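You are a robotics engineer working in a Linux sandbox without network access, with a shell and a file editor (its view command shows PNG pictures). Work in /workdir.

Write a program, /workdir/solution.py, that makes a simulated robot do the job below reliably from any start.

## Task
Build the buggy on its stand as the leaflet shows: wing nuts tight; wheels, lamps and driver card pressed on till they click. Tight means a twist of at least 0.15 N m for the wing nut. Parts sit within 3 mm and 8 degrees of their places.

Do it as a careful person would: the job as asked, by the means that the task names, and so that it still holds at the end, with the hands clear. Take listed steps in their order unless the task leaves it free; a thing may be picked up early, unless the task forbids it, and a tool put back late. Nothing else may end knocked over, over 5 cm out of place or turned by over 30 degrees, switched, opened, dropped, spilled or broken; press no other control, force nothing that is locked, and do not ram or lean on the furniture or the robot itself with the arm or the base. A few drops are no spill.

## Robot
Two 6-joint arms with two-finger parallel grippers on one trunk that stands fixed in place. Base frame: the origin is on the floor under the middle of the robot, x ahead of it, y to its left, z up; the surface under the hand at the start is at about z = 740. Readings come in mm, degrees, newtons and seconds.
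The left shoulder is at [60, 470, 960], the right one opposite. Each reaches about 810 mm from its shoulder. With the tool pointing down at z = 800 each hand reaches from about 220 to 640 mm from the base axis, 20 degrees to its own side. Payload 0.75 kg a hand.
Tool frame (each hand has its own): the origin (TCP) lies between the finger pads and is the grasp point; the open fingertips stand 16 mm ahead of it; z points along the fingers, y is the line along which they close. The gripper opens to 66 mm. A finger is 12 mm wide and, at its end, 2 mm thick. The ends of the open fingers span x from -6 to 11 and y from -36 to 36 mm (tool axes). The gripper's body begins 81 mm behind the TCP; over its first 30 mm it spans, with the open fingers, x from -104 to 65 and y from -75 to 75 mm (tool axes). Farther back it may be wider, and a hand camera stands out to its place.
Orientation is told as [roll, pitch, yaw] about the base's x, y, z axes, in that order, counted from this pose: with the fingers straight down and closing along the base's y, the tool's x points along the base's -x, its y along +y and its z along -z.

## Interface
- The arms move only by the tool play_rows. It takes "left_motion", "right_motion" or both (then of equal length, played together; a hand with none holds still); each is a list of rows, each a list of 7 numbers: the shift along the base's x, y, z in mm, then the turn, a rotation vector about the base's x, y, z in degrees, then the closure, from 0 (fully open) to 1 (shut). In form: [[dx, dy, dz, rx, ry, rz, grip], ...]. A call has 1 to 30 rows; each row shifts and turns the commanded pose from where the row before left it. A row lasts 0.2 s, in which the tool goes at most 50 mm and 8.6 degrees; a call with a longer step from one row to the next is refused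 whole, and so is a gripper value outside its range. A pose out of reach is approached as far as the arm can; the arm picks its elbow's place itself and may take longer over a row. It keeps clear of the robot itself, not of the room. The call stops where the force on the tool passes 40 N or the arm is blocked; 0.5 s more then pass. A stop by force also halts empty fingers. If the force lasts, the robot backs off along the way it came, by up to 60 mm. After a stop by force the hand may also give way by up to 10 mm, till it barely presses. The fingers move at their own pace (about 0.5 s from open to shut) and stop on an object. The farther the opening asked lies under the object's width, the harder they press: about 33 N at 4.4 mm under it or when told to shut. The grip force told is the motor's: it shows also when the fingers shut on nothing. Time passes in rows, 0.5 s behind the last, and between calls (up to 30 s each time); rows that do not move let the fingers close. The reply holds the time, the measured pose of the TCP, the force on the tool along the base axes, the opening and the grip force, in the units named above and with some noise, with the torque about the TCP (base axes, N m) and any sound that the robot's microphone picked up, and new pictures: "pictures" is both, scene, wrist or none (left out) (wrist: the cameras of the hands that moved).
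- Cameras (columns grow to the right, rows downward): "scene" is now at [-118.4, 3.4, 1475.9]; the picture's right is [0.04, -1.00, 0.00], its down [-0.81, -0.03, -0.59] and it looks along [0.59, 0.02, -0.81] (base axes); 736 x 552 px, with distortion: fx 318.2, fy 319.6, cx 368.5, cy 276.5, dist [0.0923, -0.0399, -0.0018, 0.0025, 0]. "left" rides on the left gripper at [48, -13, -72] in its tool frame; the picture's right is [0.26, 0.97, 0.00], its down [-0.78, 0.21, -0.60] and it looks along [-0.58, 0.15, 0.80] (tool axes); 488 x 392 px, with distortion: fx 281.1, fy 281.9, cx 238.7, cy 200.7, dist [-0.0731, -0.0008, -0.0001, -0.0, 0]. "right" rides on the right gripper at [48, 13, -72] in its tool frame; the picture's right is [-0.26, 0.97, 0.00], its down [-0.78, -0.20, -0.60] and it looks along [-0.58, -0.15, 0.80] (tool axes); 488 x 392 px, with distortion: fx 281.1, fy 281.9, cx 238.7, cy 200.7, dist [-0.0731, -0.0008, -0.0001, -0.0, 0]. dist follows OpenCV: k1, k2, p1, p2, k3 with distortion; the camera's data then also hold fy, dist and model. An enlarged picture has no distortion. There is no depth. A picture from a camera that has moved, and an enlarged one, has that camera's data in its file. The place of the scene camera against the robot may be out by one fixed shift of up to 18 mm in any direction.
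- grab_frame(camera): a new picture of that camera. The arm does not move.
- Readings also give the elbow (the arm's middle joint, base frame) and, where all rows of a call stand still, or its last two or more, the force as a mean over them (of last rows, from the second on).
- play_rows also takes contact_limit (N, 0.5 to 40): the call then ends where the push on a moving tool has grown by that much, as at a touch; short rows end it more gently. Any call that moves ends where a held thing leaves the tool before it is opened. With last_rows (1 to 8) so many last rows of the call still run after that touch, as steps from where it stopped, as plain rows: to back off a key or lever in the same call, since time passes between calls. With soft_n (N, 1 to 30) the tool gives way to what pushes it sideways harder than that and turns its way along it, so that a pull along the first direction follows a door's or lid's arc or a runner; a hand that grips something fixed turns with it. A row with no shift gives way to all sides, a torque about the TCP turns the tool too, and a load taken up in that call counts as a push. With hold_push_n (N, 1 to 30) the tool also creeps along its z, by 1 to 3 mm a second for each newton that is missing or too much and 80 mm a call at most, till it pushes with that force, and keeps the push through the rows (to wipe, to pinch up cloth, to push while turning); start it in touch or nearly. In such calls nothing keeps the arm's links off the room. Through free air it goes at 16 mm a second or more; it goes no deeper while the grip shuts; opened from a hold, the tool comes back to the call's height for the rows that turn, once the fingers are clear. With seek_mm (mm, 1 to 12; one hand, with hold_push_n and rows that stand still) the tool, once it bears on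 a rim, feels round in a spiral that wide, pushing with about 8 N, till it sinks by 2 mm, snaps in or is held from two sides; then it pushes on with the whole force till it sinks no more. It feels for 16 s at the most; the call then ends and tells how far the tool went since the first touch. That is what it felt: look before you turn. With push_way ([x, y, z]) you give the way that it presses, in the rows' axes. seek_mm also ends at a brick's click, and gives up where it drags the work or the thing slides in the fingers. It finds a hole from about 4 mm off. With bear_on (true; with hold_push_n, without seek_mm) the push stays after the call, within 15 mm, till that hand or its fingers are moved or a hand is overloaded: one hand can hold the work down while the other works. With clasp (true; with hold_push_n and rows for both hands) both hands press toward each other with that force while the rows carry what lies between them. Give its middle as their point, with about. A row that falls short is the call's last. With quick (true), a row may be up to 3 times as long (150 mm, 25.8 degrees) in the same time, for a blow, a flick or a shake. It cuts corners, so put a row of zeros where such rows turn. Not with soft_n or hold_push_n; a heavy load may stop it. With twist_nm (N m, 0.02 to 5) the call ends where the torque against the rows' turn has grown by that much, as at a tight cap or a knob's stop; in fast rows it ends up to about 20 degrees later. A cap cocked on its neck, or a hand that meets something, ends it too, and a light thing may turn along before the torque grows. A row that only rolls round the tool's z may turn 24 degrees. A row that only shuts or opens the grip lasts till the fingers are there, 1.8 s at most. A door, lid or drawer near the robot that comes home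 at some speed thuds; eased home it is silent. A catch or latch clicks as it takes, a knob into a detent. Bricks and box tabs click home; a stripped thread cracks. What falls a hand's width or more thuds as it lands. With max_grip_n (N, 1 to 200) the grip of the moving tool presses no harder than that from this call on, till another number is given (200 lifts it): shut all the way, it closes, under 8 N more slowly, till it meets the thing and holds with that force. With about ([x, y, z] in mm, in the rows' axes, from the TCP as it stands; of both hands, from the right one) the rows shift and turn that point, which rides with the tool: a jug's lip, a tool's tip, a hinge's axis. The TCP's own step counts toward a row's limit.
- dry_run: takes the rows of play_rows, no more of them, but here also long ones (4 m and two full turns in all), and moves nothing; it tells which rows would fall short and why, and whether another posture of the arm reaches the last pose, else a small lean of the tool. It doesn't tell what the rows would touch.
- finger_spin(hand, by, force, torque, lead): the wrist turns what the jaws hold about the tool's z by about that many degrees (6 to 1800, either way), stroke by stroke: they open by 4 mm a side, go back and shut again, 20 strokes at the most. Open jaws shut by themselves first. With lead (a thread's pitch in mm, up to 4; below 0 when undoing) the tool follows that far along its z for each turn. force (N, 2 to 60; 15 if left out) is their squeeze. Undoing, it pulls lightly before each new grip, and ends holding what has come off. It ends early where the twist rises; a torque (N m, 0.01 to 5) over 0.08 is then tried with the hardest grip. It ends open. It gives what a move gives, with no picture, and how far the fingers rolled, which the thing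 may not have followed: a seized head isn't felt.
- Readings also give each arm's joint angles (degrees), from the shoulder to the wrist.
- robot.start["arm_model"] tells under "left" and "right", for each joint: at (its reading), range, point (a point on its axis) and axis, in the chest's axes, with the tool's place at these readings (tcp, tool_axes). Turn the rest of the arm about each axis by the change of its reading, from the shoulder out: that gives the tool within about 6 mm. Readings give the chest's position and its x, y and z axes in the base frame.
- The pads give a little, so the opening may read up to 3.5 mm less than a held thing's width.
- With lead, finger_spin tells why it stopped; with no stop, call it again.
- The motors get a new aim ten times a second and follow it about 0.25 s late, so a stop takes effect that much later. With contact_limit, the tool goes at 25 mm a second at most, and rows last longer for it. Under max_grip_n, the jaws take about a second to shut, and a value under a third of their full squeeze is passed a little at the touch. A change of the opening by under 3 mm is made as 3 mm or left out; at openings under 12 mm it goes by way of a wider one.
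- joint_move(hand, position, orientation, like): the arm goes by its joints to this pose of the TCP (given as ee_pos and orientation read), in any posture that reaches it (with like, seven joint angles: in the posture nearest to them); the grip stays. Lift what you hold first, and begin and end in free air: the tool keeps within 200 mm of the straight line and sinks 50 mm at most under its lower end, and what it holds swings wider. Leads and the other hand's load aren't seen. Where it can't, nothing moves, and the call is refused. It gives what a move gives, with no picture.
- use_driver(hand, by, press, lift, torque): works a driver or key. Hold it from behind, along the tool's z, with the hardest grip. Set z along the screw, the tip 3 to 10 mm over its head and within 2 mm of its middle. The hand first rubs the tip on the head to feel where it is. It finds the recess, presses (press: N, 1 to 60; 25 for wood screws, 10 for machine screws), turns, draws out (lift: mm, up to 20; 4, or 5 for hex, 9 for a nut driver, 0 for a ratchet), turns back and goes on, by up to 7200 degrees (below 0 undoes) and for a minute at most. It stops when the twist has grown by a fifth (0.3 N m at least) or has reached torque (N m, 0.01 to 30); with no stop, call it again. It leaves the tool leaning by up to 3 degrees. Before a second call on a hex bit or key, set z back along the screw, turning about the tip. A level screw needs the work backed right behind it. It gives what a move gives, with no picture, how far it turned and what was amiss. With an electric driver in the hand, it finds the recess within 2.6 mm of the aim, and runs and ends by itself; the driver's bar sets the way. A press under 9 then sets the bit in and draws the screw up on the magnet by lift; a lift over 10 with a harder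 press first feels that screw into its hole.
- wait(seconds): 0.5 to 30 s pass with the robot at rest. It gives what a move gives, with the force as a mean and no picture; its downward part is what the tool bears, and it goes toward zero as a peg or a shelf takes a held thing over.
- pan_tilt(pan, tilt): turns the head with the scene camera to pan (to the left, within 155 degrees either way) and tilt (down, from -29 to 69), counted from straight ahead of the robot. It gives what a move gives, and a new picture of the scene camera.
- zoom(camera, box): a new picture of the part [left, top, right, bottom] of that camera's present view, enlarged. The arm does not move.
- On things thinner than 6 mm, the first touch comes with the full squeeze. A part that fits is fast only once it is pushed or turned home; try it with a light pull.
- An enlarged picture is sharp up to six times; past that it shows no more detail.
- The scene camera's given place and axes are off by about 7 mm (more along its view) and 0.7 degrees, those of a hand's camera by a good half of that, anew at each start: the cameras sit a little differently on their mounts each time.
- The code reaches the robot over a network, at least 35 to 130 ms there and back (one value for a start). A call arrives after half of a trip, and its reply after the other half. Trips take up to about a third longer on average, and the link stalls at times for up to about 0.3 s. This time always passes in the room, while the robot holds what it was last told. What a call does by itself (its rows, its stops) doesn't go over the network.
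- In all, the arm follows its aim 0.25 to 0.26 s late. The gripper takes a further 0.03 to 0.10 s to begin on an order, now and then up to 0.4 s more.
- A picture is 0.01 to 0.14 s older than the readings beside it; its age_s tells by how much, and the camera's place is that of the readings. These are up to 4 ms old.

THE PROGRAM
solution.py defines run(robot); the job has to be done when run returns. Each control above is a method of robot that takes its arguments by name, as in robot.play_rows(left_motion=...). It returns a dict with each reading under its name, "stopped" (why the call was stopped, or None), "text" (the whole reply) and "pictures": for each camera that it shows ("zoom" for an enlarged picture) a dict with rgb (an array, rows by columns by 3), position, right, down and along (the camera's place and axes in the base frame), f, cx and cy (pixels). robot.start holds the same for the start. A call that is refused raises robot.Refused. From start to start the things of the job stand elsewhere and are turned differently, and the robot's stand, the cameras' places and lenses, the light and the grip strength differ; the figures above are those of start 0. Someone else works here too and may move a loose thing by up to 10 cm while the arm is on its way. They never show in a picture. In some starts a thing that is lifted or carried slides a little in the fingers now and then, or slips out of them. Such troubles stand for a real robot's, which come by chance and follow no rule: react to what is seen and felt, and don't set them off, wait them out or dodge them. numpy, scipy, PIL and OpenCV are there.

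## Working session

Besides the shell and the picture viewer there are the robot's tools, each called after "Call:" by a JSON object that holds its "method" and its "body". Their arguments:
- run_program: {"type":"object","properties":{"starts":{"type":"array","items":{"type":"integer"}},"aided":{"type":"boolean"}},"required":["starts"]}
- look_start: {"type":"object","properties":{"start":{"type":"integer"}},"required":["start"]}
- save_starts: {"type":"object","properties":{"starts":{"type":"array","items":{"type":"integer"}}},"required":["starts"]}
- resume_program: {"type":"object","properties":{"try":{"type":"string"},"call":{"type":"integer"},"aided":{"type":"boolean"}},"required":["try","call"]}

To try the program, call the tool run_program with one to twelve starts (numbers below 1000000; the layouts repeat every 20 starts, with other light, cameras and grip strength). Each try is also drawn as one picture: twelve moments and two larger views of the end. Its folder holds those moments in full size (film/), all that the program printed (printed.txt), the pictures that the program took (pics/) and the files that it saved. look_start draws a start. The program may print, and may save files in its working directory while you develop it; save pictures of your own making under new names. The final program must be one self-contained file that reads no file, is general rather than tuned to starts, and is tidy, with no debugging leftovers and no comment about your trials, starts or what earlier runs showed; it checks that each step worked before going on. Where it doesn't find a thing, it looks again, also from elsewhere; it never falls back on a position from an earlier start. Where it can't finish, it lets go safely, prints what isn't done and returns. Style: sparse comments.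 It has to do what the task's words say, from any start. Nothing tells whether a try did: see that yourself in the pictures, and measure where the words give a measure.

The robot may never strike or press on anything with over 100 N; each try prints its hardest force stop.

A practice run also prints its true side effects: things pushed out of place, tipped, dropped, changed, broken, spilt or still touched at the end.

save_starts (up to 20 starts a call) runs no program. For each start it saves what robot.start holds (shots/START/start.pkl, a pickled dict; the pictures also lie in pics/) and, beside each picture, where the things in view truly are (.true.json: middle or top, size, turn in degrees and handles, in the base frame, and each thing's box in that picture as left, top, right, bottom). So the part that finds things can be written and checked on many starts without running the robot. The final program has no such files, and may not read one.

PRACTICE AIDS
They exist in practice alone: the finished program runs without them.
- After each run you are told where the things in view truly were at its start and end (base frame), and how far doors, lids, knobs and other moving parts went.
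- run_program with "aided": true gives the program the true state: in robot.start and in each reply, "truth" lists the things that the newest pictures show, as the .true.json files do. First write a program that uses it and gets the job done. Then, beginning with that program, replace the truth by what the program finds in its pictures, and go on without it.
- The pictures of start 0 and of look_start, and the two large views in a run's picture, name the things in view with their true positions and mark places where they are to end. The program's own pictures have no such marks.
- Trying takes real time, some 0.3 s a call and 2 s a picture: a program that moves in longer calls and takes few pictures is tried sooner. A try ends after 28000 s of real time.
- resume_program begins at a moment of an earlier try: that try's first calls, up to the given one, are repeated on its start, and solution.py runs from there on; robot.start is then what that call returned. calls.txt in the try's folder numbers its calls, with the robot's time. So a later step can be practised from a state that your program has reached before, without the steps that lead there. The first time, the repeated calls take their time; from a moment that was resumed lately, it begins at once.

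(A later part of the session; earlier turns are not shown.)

```bash
cd /workdir && cat src/60_plan.py src/45_hand.py
```

```text
# ---------------------------------------------------------------- planning

# What stands round the board: the leaflet, the cloth and the wall; and the robot's own trunk, in the base frame.
ROOM = Shape([box(200, 400, -290, 290, TABLE_Z, 320, WHITE), box(130, 400, -650, -450, TABLE_Z, 50, TEAL),
              box(-400, 500, 670, 800, TABLE_Z, 800, WHITE)])
TRUNK = Shape([box(-300, 180, -650, 650, 700, 835, DARK)] + [rod((60, 470 * s), 85, 835, 1000, DARK) for s in BOTH])
REGRASP = 5.0
# The share of the usual margins that is still asked for once a part is in the hand.
HELD = 0.3


class Grasps:
    """All the ways to pinch a kind of part: tool poses in the part's frame, widths and costs."""
    made = {}

    def __init__(self, kind):
        poses, widths, costs = [], [], []
        for point, axis, width, past in kind.pinches:
            first = unit(np.cross(axis, X if abs(axis[2]) > 0.9 else Z))
            for y in (axis, -axis):
                for R in turns(axis, 7.5):
                    R = np.array([np.cross(y, R @ first), y, R @ first]).T
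                    G = pose(point - R @ (TIP - Z * past), R)
                    if hand_room(G, width + 1, [(kind.shape, np.eye(4))], HELD) > 0:
                        aside = norm(point - kind.shape.solids[0].centre) / kind.shape.radius
                        poses.append(G)
                        widths.append(width)
                        end_on = 0 if kind.axis is None else (R[:, 2] @ kind.axis) ** 2 + 4 * (axis @ kind.axis) ** 2
                        flimsy = 1.5 * (3 - past) if kind is MAST else 4.0 * (np.abs(axis).max() < 0.99)
                        if kind is CARD and axis is Y:
                            flimsy = 1.2 * max(0, 4.5 - past * abs(R[0, 2]) - 5 * abs(R[0, 0])) ** 2
                        costs.append(2 * aside ** 2 + end_on + flimsy)
        self.G, self.width, self.cost = np.array(poses), np.array(widths), np.array(costs)

    @classmethod
    def of(cls, kind):
        if kind not in cls.made:
            cls.made[kind] = cls(kind)
        return cls.made[kind]


def strain(arm, T, spare=1.0):
    """How awkward these tool poses are for an arm: infinite where it cannot take them with so much to spare."""
    q, d = inverse(arm.side, arm.board @ T)
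    sight = -(T[..., 2, :3] @ unit(TIP - LENS))
    cost = (np.maximum(d - 545, 0) / 24) ** 2 + (np.maximum(0.8 - sight, 0) / 0.2) ** 2 + 1.5 * (1 + T[..., 2, 2])
    cost += (np.maximum(25 - q[..., 4], 0) / 8) ** 2 + (np.maximum(abs(q[..., 5]) - 110, 0) / 50) ** 2
    possible = within(q, d, np.multiply.outer(spare, vec(6, 2.5, 4, 20, 6, 17)), 603 - 6 * spare)
    return np.where(possible & (sight > 0.1), cost, np.inf)


def lowest(T, opening, spare):
    """The level of the hand's lowest corner, less its slack, for many poses."""
    parts = [(PALM.points, 0)] + [(FINGERS[s].points, s * T[:, 2, 1] * opening / 2) for s in BOTH]
    return T[:, 2, 3] + np.min([(T[:, 2, :3] @ P.T - np.outer(spare, hand_slack(P))).min(1) + aside for P, aside in parts], 0)


def cramp(room):
    """The cost of having only so much room."""
    return 0.35 * np.maximum(4 - room, 0) ** 1.5 + 2 * np.maximum(1.6 - room, 0)


class Stance:
    """A tool pose at a part, with the opening and the way by which the empty fingers come or go."""

    def __init__(self, T, opening, back, room):
        self.T, self.opening, self.back, self.cost = T, opening, back, cramp(room)
        self.room = room  #dev


def stance(arm, T, width, own, things, way=None, travel=8.0, spare=1.0):
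    """The roomiest stance at tool pose T, or None. The part, held, moves `travel` against `way` from there."""
    def room(U, opening, against):
        return hand_room(U, opening, against, spare)

    carried = shifted(T, -travel * (-Z if way is None else way))
    least = min(room(T, width + 5, things), room(carried, width + 1, things))
    if least < 0.7 * spare or not np.isfinite(strain(arm, carried, spare)):
        return None
    for opening in (min(width + 16, WIDE), min(width + 10, WIDE), width + 5):
        if opening > width + 5 and room(T, opening, things) < least - 0.7:
            continue
        for back in (Z, unit(Z - T[:3, 2]), -T[:3, 2]):
            if all(room(shifted(T, back * d), opening, things * (d > 0) + own) > spare for d in (0, 7, 16, 30)):
                return Stance(T, opening, back, least)
    return None


class Leg:
    """One carry: the arm takes the part as at `take` and leaves it at the pose `to` as at `leave`."""

    def __init__(self, arm, width, take, leave, to, last, cost):
        self.arm, self.width, self.take, self.leave, self.to, self.last, self.cost = arm, width, take, leave, to, last, cost


def free_spots(kind, things, near=None):
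    """Poses in which a part can be set down on the mat; with `near`, only at a few roomy spots near that point."""
    spots = [vec(x, y, 0) for x, ys in ((-133, (0, 60, 130, 210, 300)), (-60, (95, 180, 280, 370)), (20, (110, 190, 270)))
             for y in {s * y for y in ys for s in BOTH}]
    if near is not None:
        others = [apply(T, shape.centre) for shape, T in things if shape.radius < 60]
        spots = sorted(spots, key=lambda at: norm(at - near) + 10 * max([0] + [80 - norm(at - p) for p in others]))[:5]
    found = []
    for rest, R in enumerate(kind.rests[:kind.steady]):
        upright = [S for S in kind.twins if R[2, :3] @ S[:3, :3] @ R[2, :3] > 0.99]
        outline = apply(R, kind.outline)
        outline = outline[outline[:, 2] < outline[:, 2].min() + 12] * (1, 1, 0) + Z * 6
        for at in spots:
            for yaw in np.arange(0, 360 / len(upright), 15):
                P = apply(pose(at, about_z(yaw)), outline)
                if (np.abs(P[:, :2]) < MAT - 3).all() and clearance(P, things) > 5.9:
                    found.append(lying(kind, rest, at, yaw))
    return np.array(found).reshape(-1, 4, 4)


class Planner:
    """Finds the easiest way to bring a part from `start` to one of the goals, by regrasps if need be.

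    An entry is one grasp by one arm at one place. Node 0 is the start, node 1 the goals, the others are spots on the mat.
    With `held`, a grasp and its width, the part is in the first arm's hand.
    """
    SKEWS = [(0, 0)] + [(tilt, twist) for tilt in (0, 8, -8, 16, -16) for twist in (0, 12, -12, 24, -24) if tilt or twist]

    def __init__(self, kind, arms, things, held=None, shun=lambda arm, T, node: 0, spare=1.0):
        self.kind, self.arms, self.things, self.held, self.shun = kind, arms, things, held, shun
        table = Grasps.of(kind)
        self.G, self.width, self.extra, self.spare = table.G, table.width, table.cost, np.full(len(table.G), spare)
        if held:
            self.G, self.width = np.r_[self.G, [held[0]]], np.r_[self.width, held[1]]
            self.extra, self.spare = np.r_[self.extra, 0], np.r_[self.spare, HELD]
        self.places, self.rows, self.seen = [], [], {}

    def grasps(self, k, skew):
        """A hand may come askew to a light part, which turns as the fingers shut."""
        tilt, twist = self.SKEWS[skew]
        G = self.G[k] @ motion(vec(0, 0, 0, tilt, 0, twist), TIP)
        G[..., :3, 3] -= G[..., :3, 2] * self.width[k][..., None] / 2 * abs(tilt) * RAD
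        return G

    def add(self, poses, nodes, floor, skew=0):
        twins, count = self.kind.twins, len(self.G)
        poses, nodes = np.repeat(poses, len(twins), 0) @ np.tile(twins, (len(poses), 1, 1)), np.repeat(nodes, len(twins))
        levels, group = np.unique(poses[:, 2].round(3), axis=0, return_inverse=True)
        G, (tilt, twist) = self.grasps(np.arange(count), skew), self.SKEWS[skew]
        keys = np.einsum('kji,kj->ki', G[:, :3, :3], self.kind.keys.mean(0) - G[:, :3, 3]) - LENS
        blind = keys @ GAZE < 0.87 * np.linalg.norm(keys, axis=1)
        for j in range(len(levels)):
            i = np.nonzero(group.ravel() == j)[0]
            room = lowest(poses[i[0]] @ G, self.width + 5, self.spare) - floor
            k = np.nonzero(room > 0.7 * self.spare)[0]
            for a, arm in enumerate(self.arms):
                cost = strain(arm, poses[i, None] @ G[k], self.spare[k]) + self.extra[k] / 2
                cost += (skew > 0) + (tilt / 8) ** 2 + 0.7 * (twist / 12) ** 2
                seated = 1.5 * (1 + G[k, :3, 2] @ poses[i[0], 2, :3]) + np.where(blind[k] & self.seating, np.inf, 0)
                cost += np.select([nodes[i, None] > 1, nodes[i, None] > 0], [REGRASP / 2, seated])
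                ii, kk = np.nonzero(np.isfinite(cost) & ~(bool(self.held and a) & (k == count - 1)))
                self.rows.append(np.c_[len(self.places) + i[ii], nodes[i[ii]], a * count + k[kk], cost[ii, kk], ii * 0 + skew,
                                       cramp(room[k[kk]])])
        self.places.extend(poses)

    def check(self, row):
        place, node, (a, k) = self.places[int(row[0])], int(row[1]), divmod(int(row[2]), len(self.G))
        T = place @ self.grasps(k, int(row[4]))
        key = (a, node, self.spare[k], *T[:3].round(1).ravel())
        if key not in self.seen:
            entry = self.entry if node == 1 else (None, 8)
            self.seen[key] = stance(self.arms[a], T, self.width[k], [(self.kind.shape, place)], self.things, *entry, self.spare[k])
        return self.seen[key]

    def solve(self, best):
        """The first leg of the best chain of entries, unless `best` is better. Stances are checked as they come up."""
        E = np.concatenate(self.rows)
        node, key, cost = E[:, 1].astype(int), E[:, 2].astype(int), E[:, 3] + E[:, 5]
        checked = (node == 0) & bool(self.held)
        for turn in range(400):
            # The longer the search, the less is hoped of what has not been checked.
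            path = cheapest(node, key, cost + 0.01 * turn * ~checked)
            todo, total = [i for i in path if not checked[i]], cost[path].sum()
            if not path or best and total >= best.cost:
                break
            if not todo:
                a, k = divmod(key[path[0]], len(self.G))
                leg = Leg(self.arms[a], self.width[k], None if self.held else self.check(E[path[0]]), self.check(E[path[1]]),
                          self.places[int(E[path[1], 0])], len(path) == 2, total)
                leg.skew = inv(self.G[k]) @ self.grasps(k, int(E[path[0], 4]))
                leg.info = [(self.arms[key[i] // len(self.G)].name[0], round(cost[i], 1), E[i]) for i in path], self.places, self.G  #dev
                return leg
            alike = [np.nonzero((node == node[i]) & ~checked & (abs(cost - cost[i]) < 1e-6 + 0.02 * turn))[0][:24]
                     for i in todo if node[i] <= self.seating]
            for i in np.unique(np.concatenate(alike + [todo])):
                s, checked[i] = self.check(E[i]), True
                cost[i] = np.inf if s is None else E[i, 3] + s.cost + self.shun(self.arms[key[i] // len(self.G)], s.T, node[i])
        return best

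    def plan(self, start, goals, way=-Z, travel=0.0):
        self.entry, self.seating = (way, travel + 3), travel > 0
        floor = 0 if (abs(apply(start, self.kind.shape.centre)[:2]) < MAT - 25).all() else TABLE_Z
        self.add(np.array(goals), np.ones(len(goals)), 0)
        if self.held:
            self.rows.append(np.array([[0, 0, len(self.G) - 1, 0, 0, 0]]))
        else:
            self.add(start[None], np.zeros(1), floor)
        best = self.solve(None)
        if best is None or best.cost > REGRASP + 3:
            spots = free_spots(self.kind, self.things)
            self.add(spots, np.arange(len(spots)) + 2, 0)
            best = self.solve(best)
        if not self.held and (best is None or best.take.cost + float(strain(best.arm, best.take.T)) > 5):
            for skew in range(1, len(self.SKEWS)):
                self.add(start[None], np.zeros(1), floor, skew)
            best = self.solve(best)
        return best


def cheapest(node, key, cost):
    """The cheapest chain of entries from node 0 to node 1; entries with the same key are joined by a carry."""
    value = np.full(max(node.max(initial=0), 1) + 1, np.inf)
    value[1] = 0
    for _ in range(3 if len(value) > 2 else 1):
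        onward = np.full(key.max(initial=0) + 1, np.inf)
        landing = np.where(node > 0, cost + value[node], np.inf)
        np.minimum.at(onward, key, landing)
        leaving = cost + onward[key]
        value[:] = np.inf
        np.minimum.at(value, node, leaving)
        value[1] = 0
    path, at = [], 0
    while at != 1 and np.isfinite(value[0]) and len(path) < 6:
        i = np.where(node == at, leaving, np.inf).argmin()
        j = np.where(key == key[i], landing, np.inf).argmin()
        path, at = path + [i, j], node[j]
    return path
# ---------------------------------------------------------------- gripper and arm geometry

TIP = vec(4.2, 0, 16)
WIDE = 66.0
LENS, GAZE = vec(48, 0, -72), vec(-0.59, 0, 0.81)
UPPER, FORE, HAND, CROOK = math.hypot(59.55, 300), 300.0, 199.75, math.degrees(math.atan2(59.55, 300))
STIFFNESS = vec(1.38, 4.6, 4.0, 1.36, 0.645, 0.55)  # N m for a degree
LIMITS = np.array([[-175, 175], [-104, 70], [2, 178], [-175, 175], [10, 126], [-175, 175]], float)


def make_finger(s):
    blade = Solid([[(-0.9, 0, 16), (9.2, 0, 16), (9.2, s * 1.5, 16), (-0.9, s * 1.5, 16)],
                   [(-19.6, s * 5.2, -33), (18.4, s * 5.2, -33), (18.4, s * 23.5, -33), (-19.6, s * 23.5, -33)]], GRIPPER)
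    blade.smooth[:] = True
    bulge = [(-19.9, -33), (18.4, -33), (27, -40), (31, -48), (27, -57), (-24, -57), (-29, -48)]
    return Shape([blade, prism(bulge, s * 5, s * 29, GRIPPER, 'y', trust=0), box(-22, 21, s * 6, s * 28, -74, -57, GRIPPER, trust=0)])


FINGERS = {s: make_finger(s) for s in BOTH}
PALM = Shape([box(-22, 20, -75, 75, -102, -73, GRIPPER), box(-33, 20, -60, 60, -102, -90, GRIPPER),
              box(38, 68, -28, 28, -96, -66, GRIPPER), box(18, 60, -22, 22, -120, -90, GRIPPER),
              box(-38, 18, -20, 20, -134, -100, GRIPPER), box(-115, -38, -24, 24, -140, -93, GRIPPER),
              box(-28, 28, -36, 36, -230, -134, GRIPPER)])
FINGER_SKIN = np.concatenate([skin(s, gap) for s, gap in zip(FINGERS[1].solids, (3.5, 9, 12))])
PALM_SKIN = np.concatenate([skin(s, 14) for s in PALM.solids])


def hand_points(opening):
    one = FINGER_SKIN + Y * opening / 2
    return np.r_[one, one * (1, -1, 1), PALM_SKIN]


def hand_slack(points):
    """The farther from the fingertips, the less well a point's place is known."""
    return np.clip((10 - points[:, 2]) * 0.055, 0, 7)


def finger_things(T, opening):
    return [(FINGERS[s], T @ pose(s * Y * opening / 2)) for s in BOTH]


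def clearance(points, things, slack=0.0, enough=8.0):
    """The least distance from the points, less their slack, to the things; no more than `enough`."""
    least, reach = enough, enough + np.max(slack)
    slack = np.broadcast_to(slack, len(points))
    lo, hi = points.min(0) - reach, points.max(0) + reach
    for shape, T in things:
        c = apply(T, shape.centre)
        if norm(c - np.clip(c, lo, hi)) > shape.radius:
            continue
        P = (points - T[:3, 3]) @ T[:3, :3]
        near = ((P > shape.lo - reach) & (P < shape.hi + reach)).all(1)
        if not near.any():
            continue
        P, give = P[near], slack[near]
        for j in np.nonzero(((shape.los < P.max(0) + reach) & (shape.his > P.min(0) - reach)).all(1))[0]:
            s = shape.solids[j]
            least = min(least, ((P @ s.n.T - s.d).max(1) - give).min())
    return float(least)


def hand_room(T, opening, things, spare=1.0, enough=4.0):
    """How far the hand at T keeps from the things, with `spare` times its slack; no more than `enough`."""
    points, back = hand_points(opening), inv(T)
    least = clearance(apply(T, points), things, hand_slack(points) * spare, enough)
    thin = [np.c_[apply(back @ U, shape.spikes[:, :3]), shape.spikes[:, 3]] for shape, U in things if len(shape.spikes)]
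    if thin and least > 0:
        thin, hand = np.concatenate(thin), finger_things(np.eye(4), opening) + [(PALM, np.eye(4))]
        least = clearance(thin[:, :3], hand, thin[:, 3] + hand_slack(thin) * spare, least)
    return least


def about_z(a):
    c, s = math.cos(a * RAD), math.sin(a * RAD)
    return np.array([[c, -s, 0], [s, c, 0], [0, 0, 1]])


def about_y(a):
    c, s = math.cos(a * RAD), math.sin(a * RAD)
    return np.array([[c, 0, s], [0, 1, 0], [-s, 0, c]])


def forward(side, q):
    """The tool's pose in the base frame, and its Jacobian about the TCP for degrees."""
    shoulder = vec(60, 470 * side, 960)
    A = about_z(-side * q[0])
    B = A @ about_y(q[1])
    C = B @ about_y(q[2])
    D = C @ about_z(-side * q[3])
    R = D @ about_y(q[4]) @ about_z(-side * q[5])
    elbow = shoulder + B @ vec(59.55, 0, 300)
    wrist = elbow + C[:, 2] * FORE
    tcp = wrist + R[:, 2] * HAND
    axes = np.array([-side * Z, A[:, 1], A[:, 1], -side * C[:, 2], D[:, 1], -side * R[:, 2]])
    levers = tcp - np.array([shoulder, shoulder, elbow, wrist, wrist, wrist])
    return pose(tcp, R), np.c_[np.cross(axes, levers) * RAD, axes].T


def inverse(side, T):
    """Joint angles for one or many tool poses in the base frame, and the wrist's distance from the shoulder."""
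    R = T[..., :3, :3]
    W = T[..., :3, 3] - R[..., 2] * HAND - vec(60, 470 * side, 960)
    d = np.linalg.norm(W, axis=-1)
    az, dip = np.arctan2(W[..., 1], W[..., 0]), np.arccos(W[..., 2] / d)
    a = np.arccos(np.clip((UPPER ** 2 + d ** 2 - FORE ** 2) / (2 * UPPER * d), -1, 1))
    b = np.arccos(np.clip((FORE ** 2 + d ** 2 - UPPER ** 2) / (2 * FORE * d), -1, 1))
    ca, sa, cb, sb = [v[..., None] for v in (np.cos(az), np.sin(az), np.cos(dip + b), np.sin(dip + b))]
    u, v, w = ca * R[..., 0, :] + sa * R[..., 1, :], ca * R[..., 1, :] - sa * R[..., 0, :], R[..., 2, :]
    u, w = cb * u - sb * w, sb * u + cb * w
    q = [-side * az, dip - a - CROOK * RAD, a + b + CROOK * RAD, -side * np.arctan2(v[..., 2], u[..., 2]),
         np.arccos(np.clip(w[..., 2], -1, 1)), -side * np.arctan2(w[..., 1], -w[..., 0])]
    return np.stack(q, -1) / RAD, d


def within(q, d, margin=0.0, reach=603.0):
    return ((q >= LIMITS[:, 0] + margin) & (q <= LIMITS[:, 1] - margin)).all(-1) & (d < reach)
```

```bash
cd /workdir && cat src/40_models.py src/75_cell.py
```

```text
# ---------------------------------------------------------------- the kit
# Lengths are in mm. The world frame is the board's: origin on the middle of the mat, x away from the robot.

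BLUE, TAN, DARK, TYRE, RED = (65, 100, 150), (190, 170, 120), (58, 58, 64), (48, 46, 46), (130, 36, 42)
YELLOW, STEEL, WHITE, TEAL = (218, 172, 38), (125, 128, 133), (210, 208, 202), (64, 136, 141)
GREEN, AMBER, GREY, HOLE = (55, 120, 75), (215, 118, 30), (92, 92, 98), (18, 20, 24)
GOLD, PINK, TABLE, GRIPPER = (225, 185, 70), (130, 100, 112), (122, 122, 124), (40, 40, 43)
MAT, TABLE_Z, MAT_HEIGHT = vec(170, 420), -9.0, 749.0
MAST_HOLDER = vec(116.2, -341, 0)
BOTH = (1, -1)


def walls(x, y, hx, hy, wx, wy, h, colour):
    return [box(x - hx, x + hx, y - hy, y - hy + wy, 0, h, colour), box(x - hx, x + hx, y + hy - wy, y + hy, 0, h, colour),
            box(x - hx, x - hx + wx, y - hy + wy, y + hy - wy, 0, h, colour),
            box(x + hx - wx, x + hx, y - hy + wy, y + hy - wy, 0, h, colour)]


def block(x, y, hx, hy, z0, z1, colour, **kw):
    return box(x - hx, x + hx, y - hy, y + hy, z0, z1, colour, **kw)


def rounded(x0, x1, hy, z0, z1, c, colour):
    def ring(i, z):
        a, b, y, k = x0 + i, x1 - i, hy - i, c - 0.586 * i
        return [(a + k, -y, z), (b - k, -y, z), (b, k - y, z), (b, y - k, z), (b - k, y, z), (a + k, y, z), (a, y - k, z),
                (a, k - y, z)]
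    solid = Solid([ring(c, z0), ring(0, z0 + c), ring(0, z1 - c), ring(c, z1)], colour)
    solid.smooth[:] = True
    return solid


def make_board():
    solids = [block(0, 0, *MAT, -0.3, 0, BLUE), block(0, 0, *MAT, TABLE_Z, -0.3, TAN, trust=0.1),
              rod(MAST_HOLDER, 10, 0, 15.7, TAN)]
    for s in BOTH:
        solids += [block(20.3 + s * 109.2, 0, 3.6, 20, 0, 20, TAN), block(20.3, s * 49.3, 20, 2.9, 0, 20, TAN),
                   block(35.6 + s * 3.5, -351.2, 2, 17, 0, 7.7, TAN), block(18.3, 341.3 + s * 25.1, 48.3, 3, 0, 8, TAN)]
        solids += [block(x + s * 16, y, 1.7, 11, 0, 5, TAN, trust=0.2) for x in (-102, -12) for y in (134.2, -134.2)]
    return Shape(solids, [[(x, -400, 0), (x, 400, 0)] for x in range(-160, 161, 20)] +
                 [[(-160, y, 0), (160, y, 0)] for y in range(-400, 401, 20)])


def make_chassis():
    solids = [block(0, 0, 105.2, 46, -4, 0, TAN), rod((91.9, 0), 8, 0, 15, DARK), rod((91.9, 0), 4.4, 15, 15.02, HOLE)]
    solids += walls(-18.15, 0, 4.8, 18.8, 3.3, 2, 7.7, (250, 248, 240)) + walls(15.1, 0, 11.85, 16.3, 2.5, 2.5, 9.85, DARK)
    for a in BOTH:
        solids += [block(a * 55.5, 0, 5.8, 17.9, 0, 21.5, DARK), rod((a * 55.5, 0), 2.5, 21.5, 39, STEEL, sides=12, trust=0.5),
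                   rod((-94.7, a * 30), 2.45, 0, 18.5, (110, 110, 110), sides=12, trust=0.5)]
        for b in BOTH:
            solids += walls(a * 41.85, b * 33.2, 34.95, 12.65, 2.6, 2.6, 5.6, DARK)
            solids.append(rod((a * 55.5, b * 13.55), 2, 21.5, 28, STEEL, sides=12, trust=0.2))
    return Shape(solids, spikes=[(a * 55.5, 0, 36.5, 2.5) for a in BOTH] + [(-94.7, a * 30, 16, 2.5) for a in BOTH])


BOARD, CHASSIS = make_board(), make_chassis()
TABLE_TOP = Shape([box(-220, 500, -700, 680, -40, TABLE_Z, TABLE, trust=0)])
ON_STAND = pose((20.3, 0, 21))


def turns(axis, step, span=360):
    return [rot(axis * a) for a in np.arange(0, span, step)]


class Kind:
    """A type of part.

    rests: the ways it lies on a flat, of which the first `steady` are fit to set it down in.
    pinches: (point, closing axis, width, how far the fingertips pass the point).
    twins: turns that leave it the same.
    keys: the points that have to line up with its seat.
    """

    def __init__(self, name, solids, rests, steady, pinches, twins=(np.eye(3),), axis=None, keys=((0, 0, 0),), **looks):
        self.name, self.steady, self.pinches, self.axis = name, steady, pinches, axis
        self.shape = Shape(solids, **looks)
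        self.twins, self.keys = np.array([pose(R=R) for R in twins]), vec(*keys)
        self.outline = skin(box(*np.c_[self.shape.lo, self.shape.hi].ravel(), DARK), 6)
        self.rests = [pose(-(R @ solids[0].centre) * (1, 1, 0) - Z * (self.shape.points @ R[2]).min(), R) for R in rests]

    def turn(self, A, B):
        """The least angle between two poses of such a part."""
        trace = np.einsum('ij,nji->n', A[:3, :3].T @ B[:3, :3], self.twins[:, :3, :3]).max()
        return math.degrees(math.acos(np.clip((trace - 1) / 2, -1, 1)))


def make_motor():
    t = np.linspace(-1, 1, 5) * math.asin(0.77)
    can = [(10 * s * math.sin(a), 10 * s * math.cos(a)) for s in BOTH for a in t]
    solids = [rounded(-10.9, 26, 9.35, -11.2, 11.2, 1.2, YELLOW), box(42.7, 46.1, -8.3, 8.3, -10.2, 10.2, WHITE, trust=0.4),
              prism(can, 26, 45, (138, 152, 162), 'x', curved=True, trust=0.4),
              prism(can, 45, 50.2, (150, 154, 156), 'x', curved=True, trust=0.4),
              rod((0, 0), 4.5, 50.2, 52.4, (150, 154, 156), 'x', sides=12, trust=0.3),
              rod((0, 0), 4.2, 9.35, 14.5, (180, 135, 20), 'y', sides=16),
              lathe((0, 0), [(2.7, 14.5), (2.7, 22), (2, 23.2)], (195, 190, 190), 'y', sides=12)]
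    pinches = [((x, 0, z), Y, 18.7, 0) for x, h in ((13, 2), (20, 2), (21, 5.5), (-6, 6.5)) for z in (-h, h)]
    pinches += [((35.5, 0, 0), Y, 15.4, 1), ((18, 0, 0), Z, 22.4, 2)]
    return Kind('motor', solids, [np.eye(3), rot(X * 180), rot(X * 90), rot(Y * -90), rot(X * -55), rot(X * -125)], 3, pinches,
                keys=[(-10, 0, 0), (46, 0, 0)])


def make_plank(name, hx, hy, hz, holes, colour):
    solids = [block(0, 0, hx, hy, -hz, hz, colour)] + [rod((0, y), r, -hz - 0.02, hz + 0.02, HOLE, sides=16) for y, r in holes]
    pinches = [((0, y, 0), X, 2 * hx, 1.5) for y in (0, 8, -8, 20, -20, 32, -32)] + [((0, 0, 0), Z, 2 * hz, 1.5)]
    pinches += [((0, y, 0), unit(vec(hx, 0, z)), 2 * math.hypot(hx, hz), 2.5) for y in (0, hy - 7, 7 - hy) for z in (-hz, hz)]
    return Kind(name, solids, [np.eye(3), rot(Y * 90), rot(Y * 34)], 2, pinches,
                [np.eye(3), rot(X * 180), rot(Y * 180), rot(Z * 180)], keys=[(0, y, 0) for y, _ in holes[-2:]])


def make_nut():
    wing = [(5, 1.2), (7, 1.2), (14, 7.2), (14, 15), (10.2, 16), (4.2, 7.2)]
    solids = [rod((0, 0), 5.8, 0, 7.2, STEEL, sides=16), rod((0, 0), 2.8, -0.02, 7.22, STEEL, sides=16)]
    solids += [prism([(s * x, z) for x, z in wing], -1.2, 1.2, STEEL, 'y') for s in BOTH]
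    rests = [np.eye(3), rot(X * 90), rot(X * 113), rot(Y * 130.6)]
    pinches = [((0, 0, 10.5), X, 28, 0.7), ((0, 0, 4.5), Y, 11.2, 0.5)]
    return Kind('wing nut', solids, rests, 2, pinches, turns(Z, 180), shiny=True, spikes=[(s * 12, 0, 14, 1.5) for s in BOTH])


def make_wheel():
    solids = [rod((0, 0), 6.8, -8.9, 8.8, RED, 'y', sides=16), rod((0, 0), 22.4, 5.5, 8.9, RED, 'y', sides=32),
              rod((0, 0), 3.2, -8.92, -8.8, (60, 18, 20), 'y', sides=12, trust=0.5)]
    for k in range(12):
        t = (k + np.linspace(0, 1, 4)) * 30 * RAD
        arc = np.c_[np.cos(t), np.sin(t)]
        solids.append(prism(np.r_[arc * 26.05, arc[[3, 0]] * 22.3], -7.8, 7.8, TYRE, 'y', curved=True))
    return Kind('wheel', solids, [rot(X * -90), np.eye(3), rot(X * 87)], 1, [((0, 0, 0), X, 52, 4)], turns(Y, 15), axis=Y)


def make_lamp():
    solids = [rod((0, 0), 6.9, 0, 8.85, (198, 196, 192)),
              lathe((0, 0), [(6.85, 8.85), (6.5, 12), (5.55, 15), (3.6, 17), (1, 17.8)], AMBER, sides=16)]
    pinches = [((0, 0, 7.5), Y, 14, 1.5), ((0, 0, 8.9), Z, 17.8, 2.5)]
    return Kind('lamp', solids, [np.eye(3), rot(Y * 90)], 2, pinches, turns(Z, 15), axis=Z)


def make_card():
    solids = [block(0, 0, 0.8, 15, 0, 42.2, GREEN), block(0, 0, 6, 10, 22, 39.9, (66, 66, 72))]
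    solids += [block(0, k * 4.08, 0.83, 1.3, 0.9, 9.1, GOLD, trust=0.5) for k in range(-3, 4)]
    pinches = [((0, 0, 31), X, 12, 1.5)] + [((0, 0, z), Y, 30, past) for z in (31, 24) for past in (0.7, 2, 3.6)]
    return Kind('driver card', solids, [rot(Y * 90), rot(Y * 103), rot(X * 90)], 1, pinches, turns(Z, 180),
                keys=[(0, 15, 0), (0, -15, 0)], shiny=True, spikes=[(0, s * 14, 41.3, 0.8) for s in BOTH])


def make_battery():
    solids = [rounded(-8.65, 8.65, 13.1, 0, 44.3, 0.65, (30, 36, 48)), block(0, 0, 8.68, 12.4, 30.8, 43.6, (30, 115, 70))]
    solids += [rod((0, s * 6.5), 3.4, 44.3, 47.7, (130, 128, 126), sides=12) for s in BOTH]
    pinches = [((0, 0, z), axis, width, 1) for z in (24, 36) for axis, width in ((X, 17.4), (Y, 26.2))]
    return Kind('battery', solids, [np.eye(3), rot(Y * 90), rot(X * 90)], 3, pinches, turns(Z, 180),
                keys=[(0, 13, 0), (0, -13, 0)], shiny=True)


def make_mast():
    solids = [rod((0, 0), 4, 0, 104.5, (135, 122, 92), sides=16), rod((0, 0), 4.05, 82, 102, PINK, sides=16, trust=0.4),
              box(4, 30, -0.5, 0.5, 82, 102, PINK)]
    pinches = [((0, 0, z), R @ X, 8, 3) for z in (36, 66) for R in turns(Z, 15, 180)]
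    pinches += [((0, 0, z), X, 8, past) for z in (50, 66) for past in (1.5, 0.3, -1)]
    spikes = [(0, 0, z, 4) for z in range(4, 104, 4)] + [(x, 0, z, 0.5) for x in (12, 21, 30) for z in (82, 92, 102)]
    return Kind('flag mast', solids, [rot(X * 90), rot(X * -90), np.eye(3)], 2, pinches, spikes=spikes)


MOTOR, NUT, WHEEL, LAMP = make_motor(), make_nut(), make_wheel(), make_lamp()
CARD, BATTERY, MAST = make_card(), make_battery(), make_mast()
BAR = make_plank('clamp bar', 8, 42, 3, [(0, 3), (13.55, 2.65), (-13.55, 2.65)], TEAL)
BUMPER = make_plank('bumper', 9, 46, 6, [(30, 3.15), (-30, 3.15)], GREY)


class Seat:
    """Where a part belongs on the chassis: it enters along `way` and goes in by `travel`."""

    def __init__(self, name, kind, at, travel, R=None, way=-Z, click=False, drop=0.0, room=0.5):
        self.name, self.kind, self.T, self.travel, self.way, self.click = name, kind, pose(at, R), travel, way, click
        self.drop, self.room = drop, room
        self.part, self.fast = None, False


def make_seats():
    """The seats in the leaflet's order."""
    ends, sides = {1: 'rear', -1: 'front'}, {1: 'left', -1: 'right'}
    corners = [(a, b, f'{ends[a]} {sides[b]}') for a in BOTH for b in BOTH]
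    seats = [Seat(f'{name} motor', MOTOR, (a * 62.6, b * 33.2, 11.2), 5.6, np.diag([-a, b, -a * b]), room=1.2) for a, b, name in corners]
    seats += [Seat(f'{ends[a]} clamp bar', BAR, (a * 55.5, 0, 25.4), 16.6) for a in BOTH]
    seats += [Seat(f'{ends[a]} wing nut', NUT, (a * 55.5, 0, 28.4), 10.6, drop=6) for a in BOTH]
    seats += [Seat(f'{name} wheel', WHEEL, (a * 62.6, b * 56.8, 11.2), 8.5, np.diag([b, b, 1]), -b * Y, True)
              for a, b, name in corners]
    seats.append(Seat('bumper', BUMPER, (-94.7, 0, 6), 18.5, drop=8))
    seats += [Seat(f'{sides[b]} lamp', LAMP, (-94.7, b * 30, 12), 6.5, click=True) for b in BOTH]
    return seats + [Seat('driver card', CARD, (-18.15, 0, 0), 7.7, click=True), Seat('battery', BATTERY, (15.1, 0, 0), 9.85),
                    Seat('flag mast', MAST, (91.9, 0, 0), 15)]
# ---------------------------------------------------------------- the workplace

KINDS = [MOTOR, WHEEL, BAR, CARD, LAMP, MAST, BATTERY, BUMPER, NUT]


class Cell:
    """The robot, and what is known of the things before it."""

    def __init__(self, robot):
        self.robot, self.bearings, self.chassis, self.table = robot, None, ON_STAND, np.eye(4)
        self.parts, self.seats, self.clicks = [], make_seats(), 0
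        self.failures, self.ghosts, self.landmark, self.rng = [], [], None, np.random.default_rng(0)
        self.arms = [Arm(self, 'left', 1), Arm(self, 'right', -1)]
        for arm in self.arms:
            arm.hear(robot.start)
            arm.calibrate(robot.start['pictures'][arm.name])

    def call(self, name, **args):
        try:
            reply = getattr(self.robot, name)(**args)
        except self.robot.Refused as refusal:
            dev.count(None)  #dev
            raise Trouble(f'{name} was refused: {refusal}')
        dev.count(reply)  #dev
        self.clicks += any(word in str(reply.get('heard')) for word in ('snap', 'click'))
        if 'left_ee_pos' in reply:
            self.reply = reply  #dev
            for arm in self.arms:
                arm.hear(reply)
                if reply['stopped']:
                    # Any stop makes both arms aim at where they are.
                    arm.aim, arm.synced, arm.braced = arm.read, False, None
        return reply

    def other(self, arm):
        return self.arms[arm is self.arms[0]]

    def fixed(self):
        return [(BOARD, np.eye(4)), (CHASSIS, self.chassis)]

    def things(self, but=None):
        held = [but] + [arm.part for arm in self.arms]
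        return self.fixed() + [(p.kind.shape, p.T) for p in self.parts if p not in held] + [(TABLE_TOP, self.table)]

    def obstacles(self, but=None):
        return self.things(but) + [(ROOM, self.table), (TRUNK, inv(self.bearings.board()))]

    def loose(self, kind):
        return [p for p in self.parts if p.kind is kind and not p.seat]

    def overview(self):
        """A sharp view of the whole board from the head, with both arms out of the way."""
        for arm in self.arms:
            if not arm.parked:
                arm.park()
        for pan, tilt in ((3, 48), (-8, 42), (12, 54)):
            pic = self.call('pan_tilt', pan=pan, tilt=tilt)['pictures']['scene']
            whole = View(pic)
            board = mat_pose(whole)
            if board is not None:
                break
        else:
            raise Trouble('the mat is not to be seen')
        rows = (-225 + np.clip(self.table[0, 3], 0, 35), -9), (215 + max(self.table[0, 3] - 50, 0), 90)
        uv = whole.project(apply(board, [(x, y, z) for x, z in rows for y in (-560, 580)]))[0]
        lo, hi = np.maximum(uv.min(0), 0), np.minimum(uv.max(0), (whole.w, whole.h))
        size = vec(4 / 3, 1) * max(hi[1] - lo[1], (hi[0] - lo[0]) / 3.8)
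        boxes = [np.r_[x, lo[1], x + size[0], min(lo[1] + size[1], whole.h)] for x in np.linspace(lo[0], hi[0] - size[0], 3)]
        view = mosaic([self.call('zoom', camera='scene', box=[int(n) for n in b])['pictures']['zoom'] for b in boxes])
        camera, view.T = view.T, inv(board) @ view.T
        for prior in (spread(6, (0.8, 0.8, 0.6)), spread(2, 0.3)):
            view.T = inv(track([view], self.fixed(), [], vec(0, 0, 0), prior, 900).M) @ view.T
        self.notice(camera @ inv(view.T))
        return view

    def notice(self, board):
        """Takes in where the head sees the board, which may have slid since it last did."""
        if self.bearings is None:
            self.bearings = Bearings(board)
        elif norm(between(self.landmark[0], board) * (1, 1, 0, 0, 0, 4)) > 4:
            dev.note('BOARD SLID', between(self.landmark[0], board))  #dev
            self.bearings.shift(board @ inv(self.landmark[0]) @ self.landmark[1])
            behind = motion(between(np.eye(4), inv(board) @ self.landmark[0]) * (1, 1, 0, 0, 0, 1), vec(0, 0, 0))
            self.table = behind @ self.table
            for part in self.parts:
                if (abs(part.centre[:2]) > MAT).any():
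                    part.T = behind @ part.T
        self.landmark = board, self.bearings.board()

    def slid(self, shift):
        self.landmark = self.landmark[0], self.bearings.board()
        self.notice(self.landmark[0] @ pose(shift))

    def lacking(self, kind):
        return sum(s.kind is kind and not s.part for s in self.seats) - len(self.loose(kind))

    def perched(self, part):
        """Whether a part is thought to lie on the chassis, where the head cannot tell it."""
        over = (abs(apply(inv(self.chassis), part.centre)[:2]) < CHASSIS.hi[:2]).all()
        return over and all(norm(part.centre - p) > 12 for kind, p in self.ghosts if kind is part.kind)

    def survey(self):
        """Finds the loose parts anew."""
        view = self.overview()
        before, self.parts = self.parts, [p for p in self.parts if p.seat or self.perched(p)]
        finder = Finder(view, self.things(), vec(0, 0, 0), 750)
        for kind in filter(self.lacking, KINDS):
            ghosts = [p for k, p in self.ghosts if k is kind]
            found = finder.find(kind, self.lacking(kind), ghosts)
            if 0 < len(found) < self.lacking(kind):
                found += finder.find(kind, self.lacking(kind) - len(found), ghosts)
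            # A part that the head does not see well may still lie where a hand saw it.
            ranked = [(p.sure, p) for p in found] + [(Part.SURE * (p.sure == 1), p) for p in before if p.kind is kind and not p.seat]
            for _, part in sorted(ranked, key=lambda r: -r[0]):
                if self.lacking(kind) and all(norm(part.centre - p) > 12 for p in ghosts + [p.centre for p in self.parts]):
                    self.parts.append(part)
        dev.note('survey', [(n, round(s, 2)) for n, s in getattr(finder, 'last', [])], 'LACKING', [k.name for k in KINDS if self.lacking(k)])  #dev
        dev.snap(view, self.things()[2:], self.fixed(), 'survey')  #dev

    def sweep(self):
        """Looks over the board with the hands' cameras for the parts that the head does not see well."""
        for part in [p for p in self.parts if not p.seat and p.sure < Part.SURE]:
            if not inspect(self, self.arms, part):
                self.parts.remove(part)
        for arm in self.arms[::-1]:
            for x, y in ((-150, 150), (-150, 390), (60, 440), (90, 220), (-20, 300), (120, 40)):
                point = vec(x, y * arm.side, 0) + self.rng.uniform(-25, 25, 3) * (1, 1, 0)
                T = self.vantage(arm, point, 250)[0] if any(map(self.lacking, KINDS)) else None
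                if T is not None:
                    arm.travel(T)
                    view = arm.look()
                    finder = Finder(view, self.things() + arm.body(), point, 190)
                    for kind in filter(self.lacking, KINDS):
                        for part in finder.find(kind, self.lacking(kind), least=0.55):
                            self.parts += [part] * follow_part(self, arm, view, part, 1, 3)
                    dev.note('sweep', point, [(n, round(s, 2)) for n, s in getattr(finder, 'last', [])])  #dev
                    dev.snap(view, self.things()[2:], self.fixed() + arm.body(), 'sweep')  #dev
        if any(map(self.lacking, KINDS)):
            self.ghosts = []

    def vantage(self, arm, point, far):
        """An easy tool pose from which the hand's camera sees a point at that distance, and its cost."""
        towards = point - inv(arm.board)[:3] @ vec(60, 470 * arm.side, 960, 1)
        bearing, sight = math.atan2(towards[1], towards[0]) / RAD, unit(TIP + Z * 25 - arm.mount[:3, 3])
        found = []
        for yaw in (bearing, bearing - 45, bearing + 45):
            for lean in (0, 15, 30, 45, 60):
                for roll in (0, 45, -45, 90, -90, 160):
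                    R = about_z(yaw) @ about_y(-lean) @ DOWN @ about_z(roll)
                    T = pose(point - R @ (arm.mount[:3, 3] + sight * far), R)
                    found.append((float(strain(arm, T)) + norm(between(arm.tool, T)[3:]) / 150, len(found), T))
        for cost, _, T in sorted(found):
            if np.isfinite(cost) and hand_room(T, WIDE, self.obstacles(), 0, 20) > 15:
                return T, cost
        return None, np.inf

    def orient(self, arm):
        """Lets an arm find its bearings by the chassis."""
        for far in (260, 200, 320):
            T = self.vantage(arm, apply(self.chassis, vec(-40, 0, 0)), far)[0]
            if T is not None:
                arm.travel(T)
                if arm.look().sure and arm.look().sure:
                    return
        raise Trouble(f'the {arm.name} hand does not see the chassis')
```

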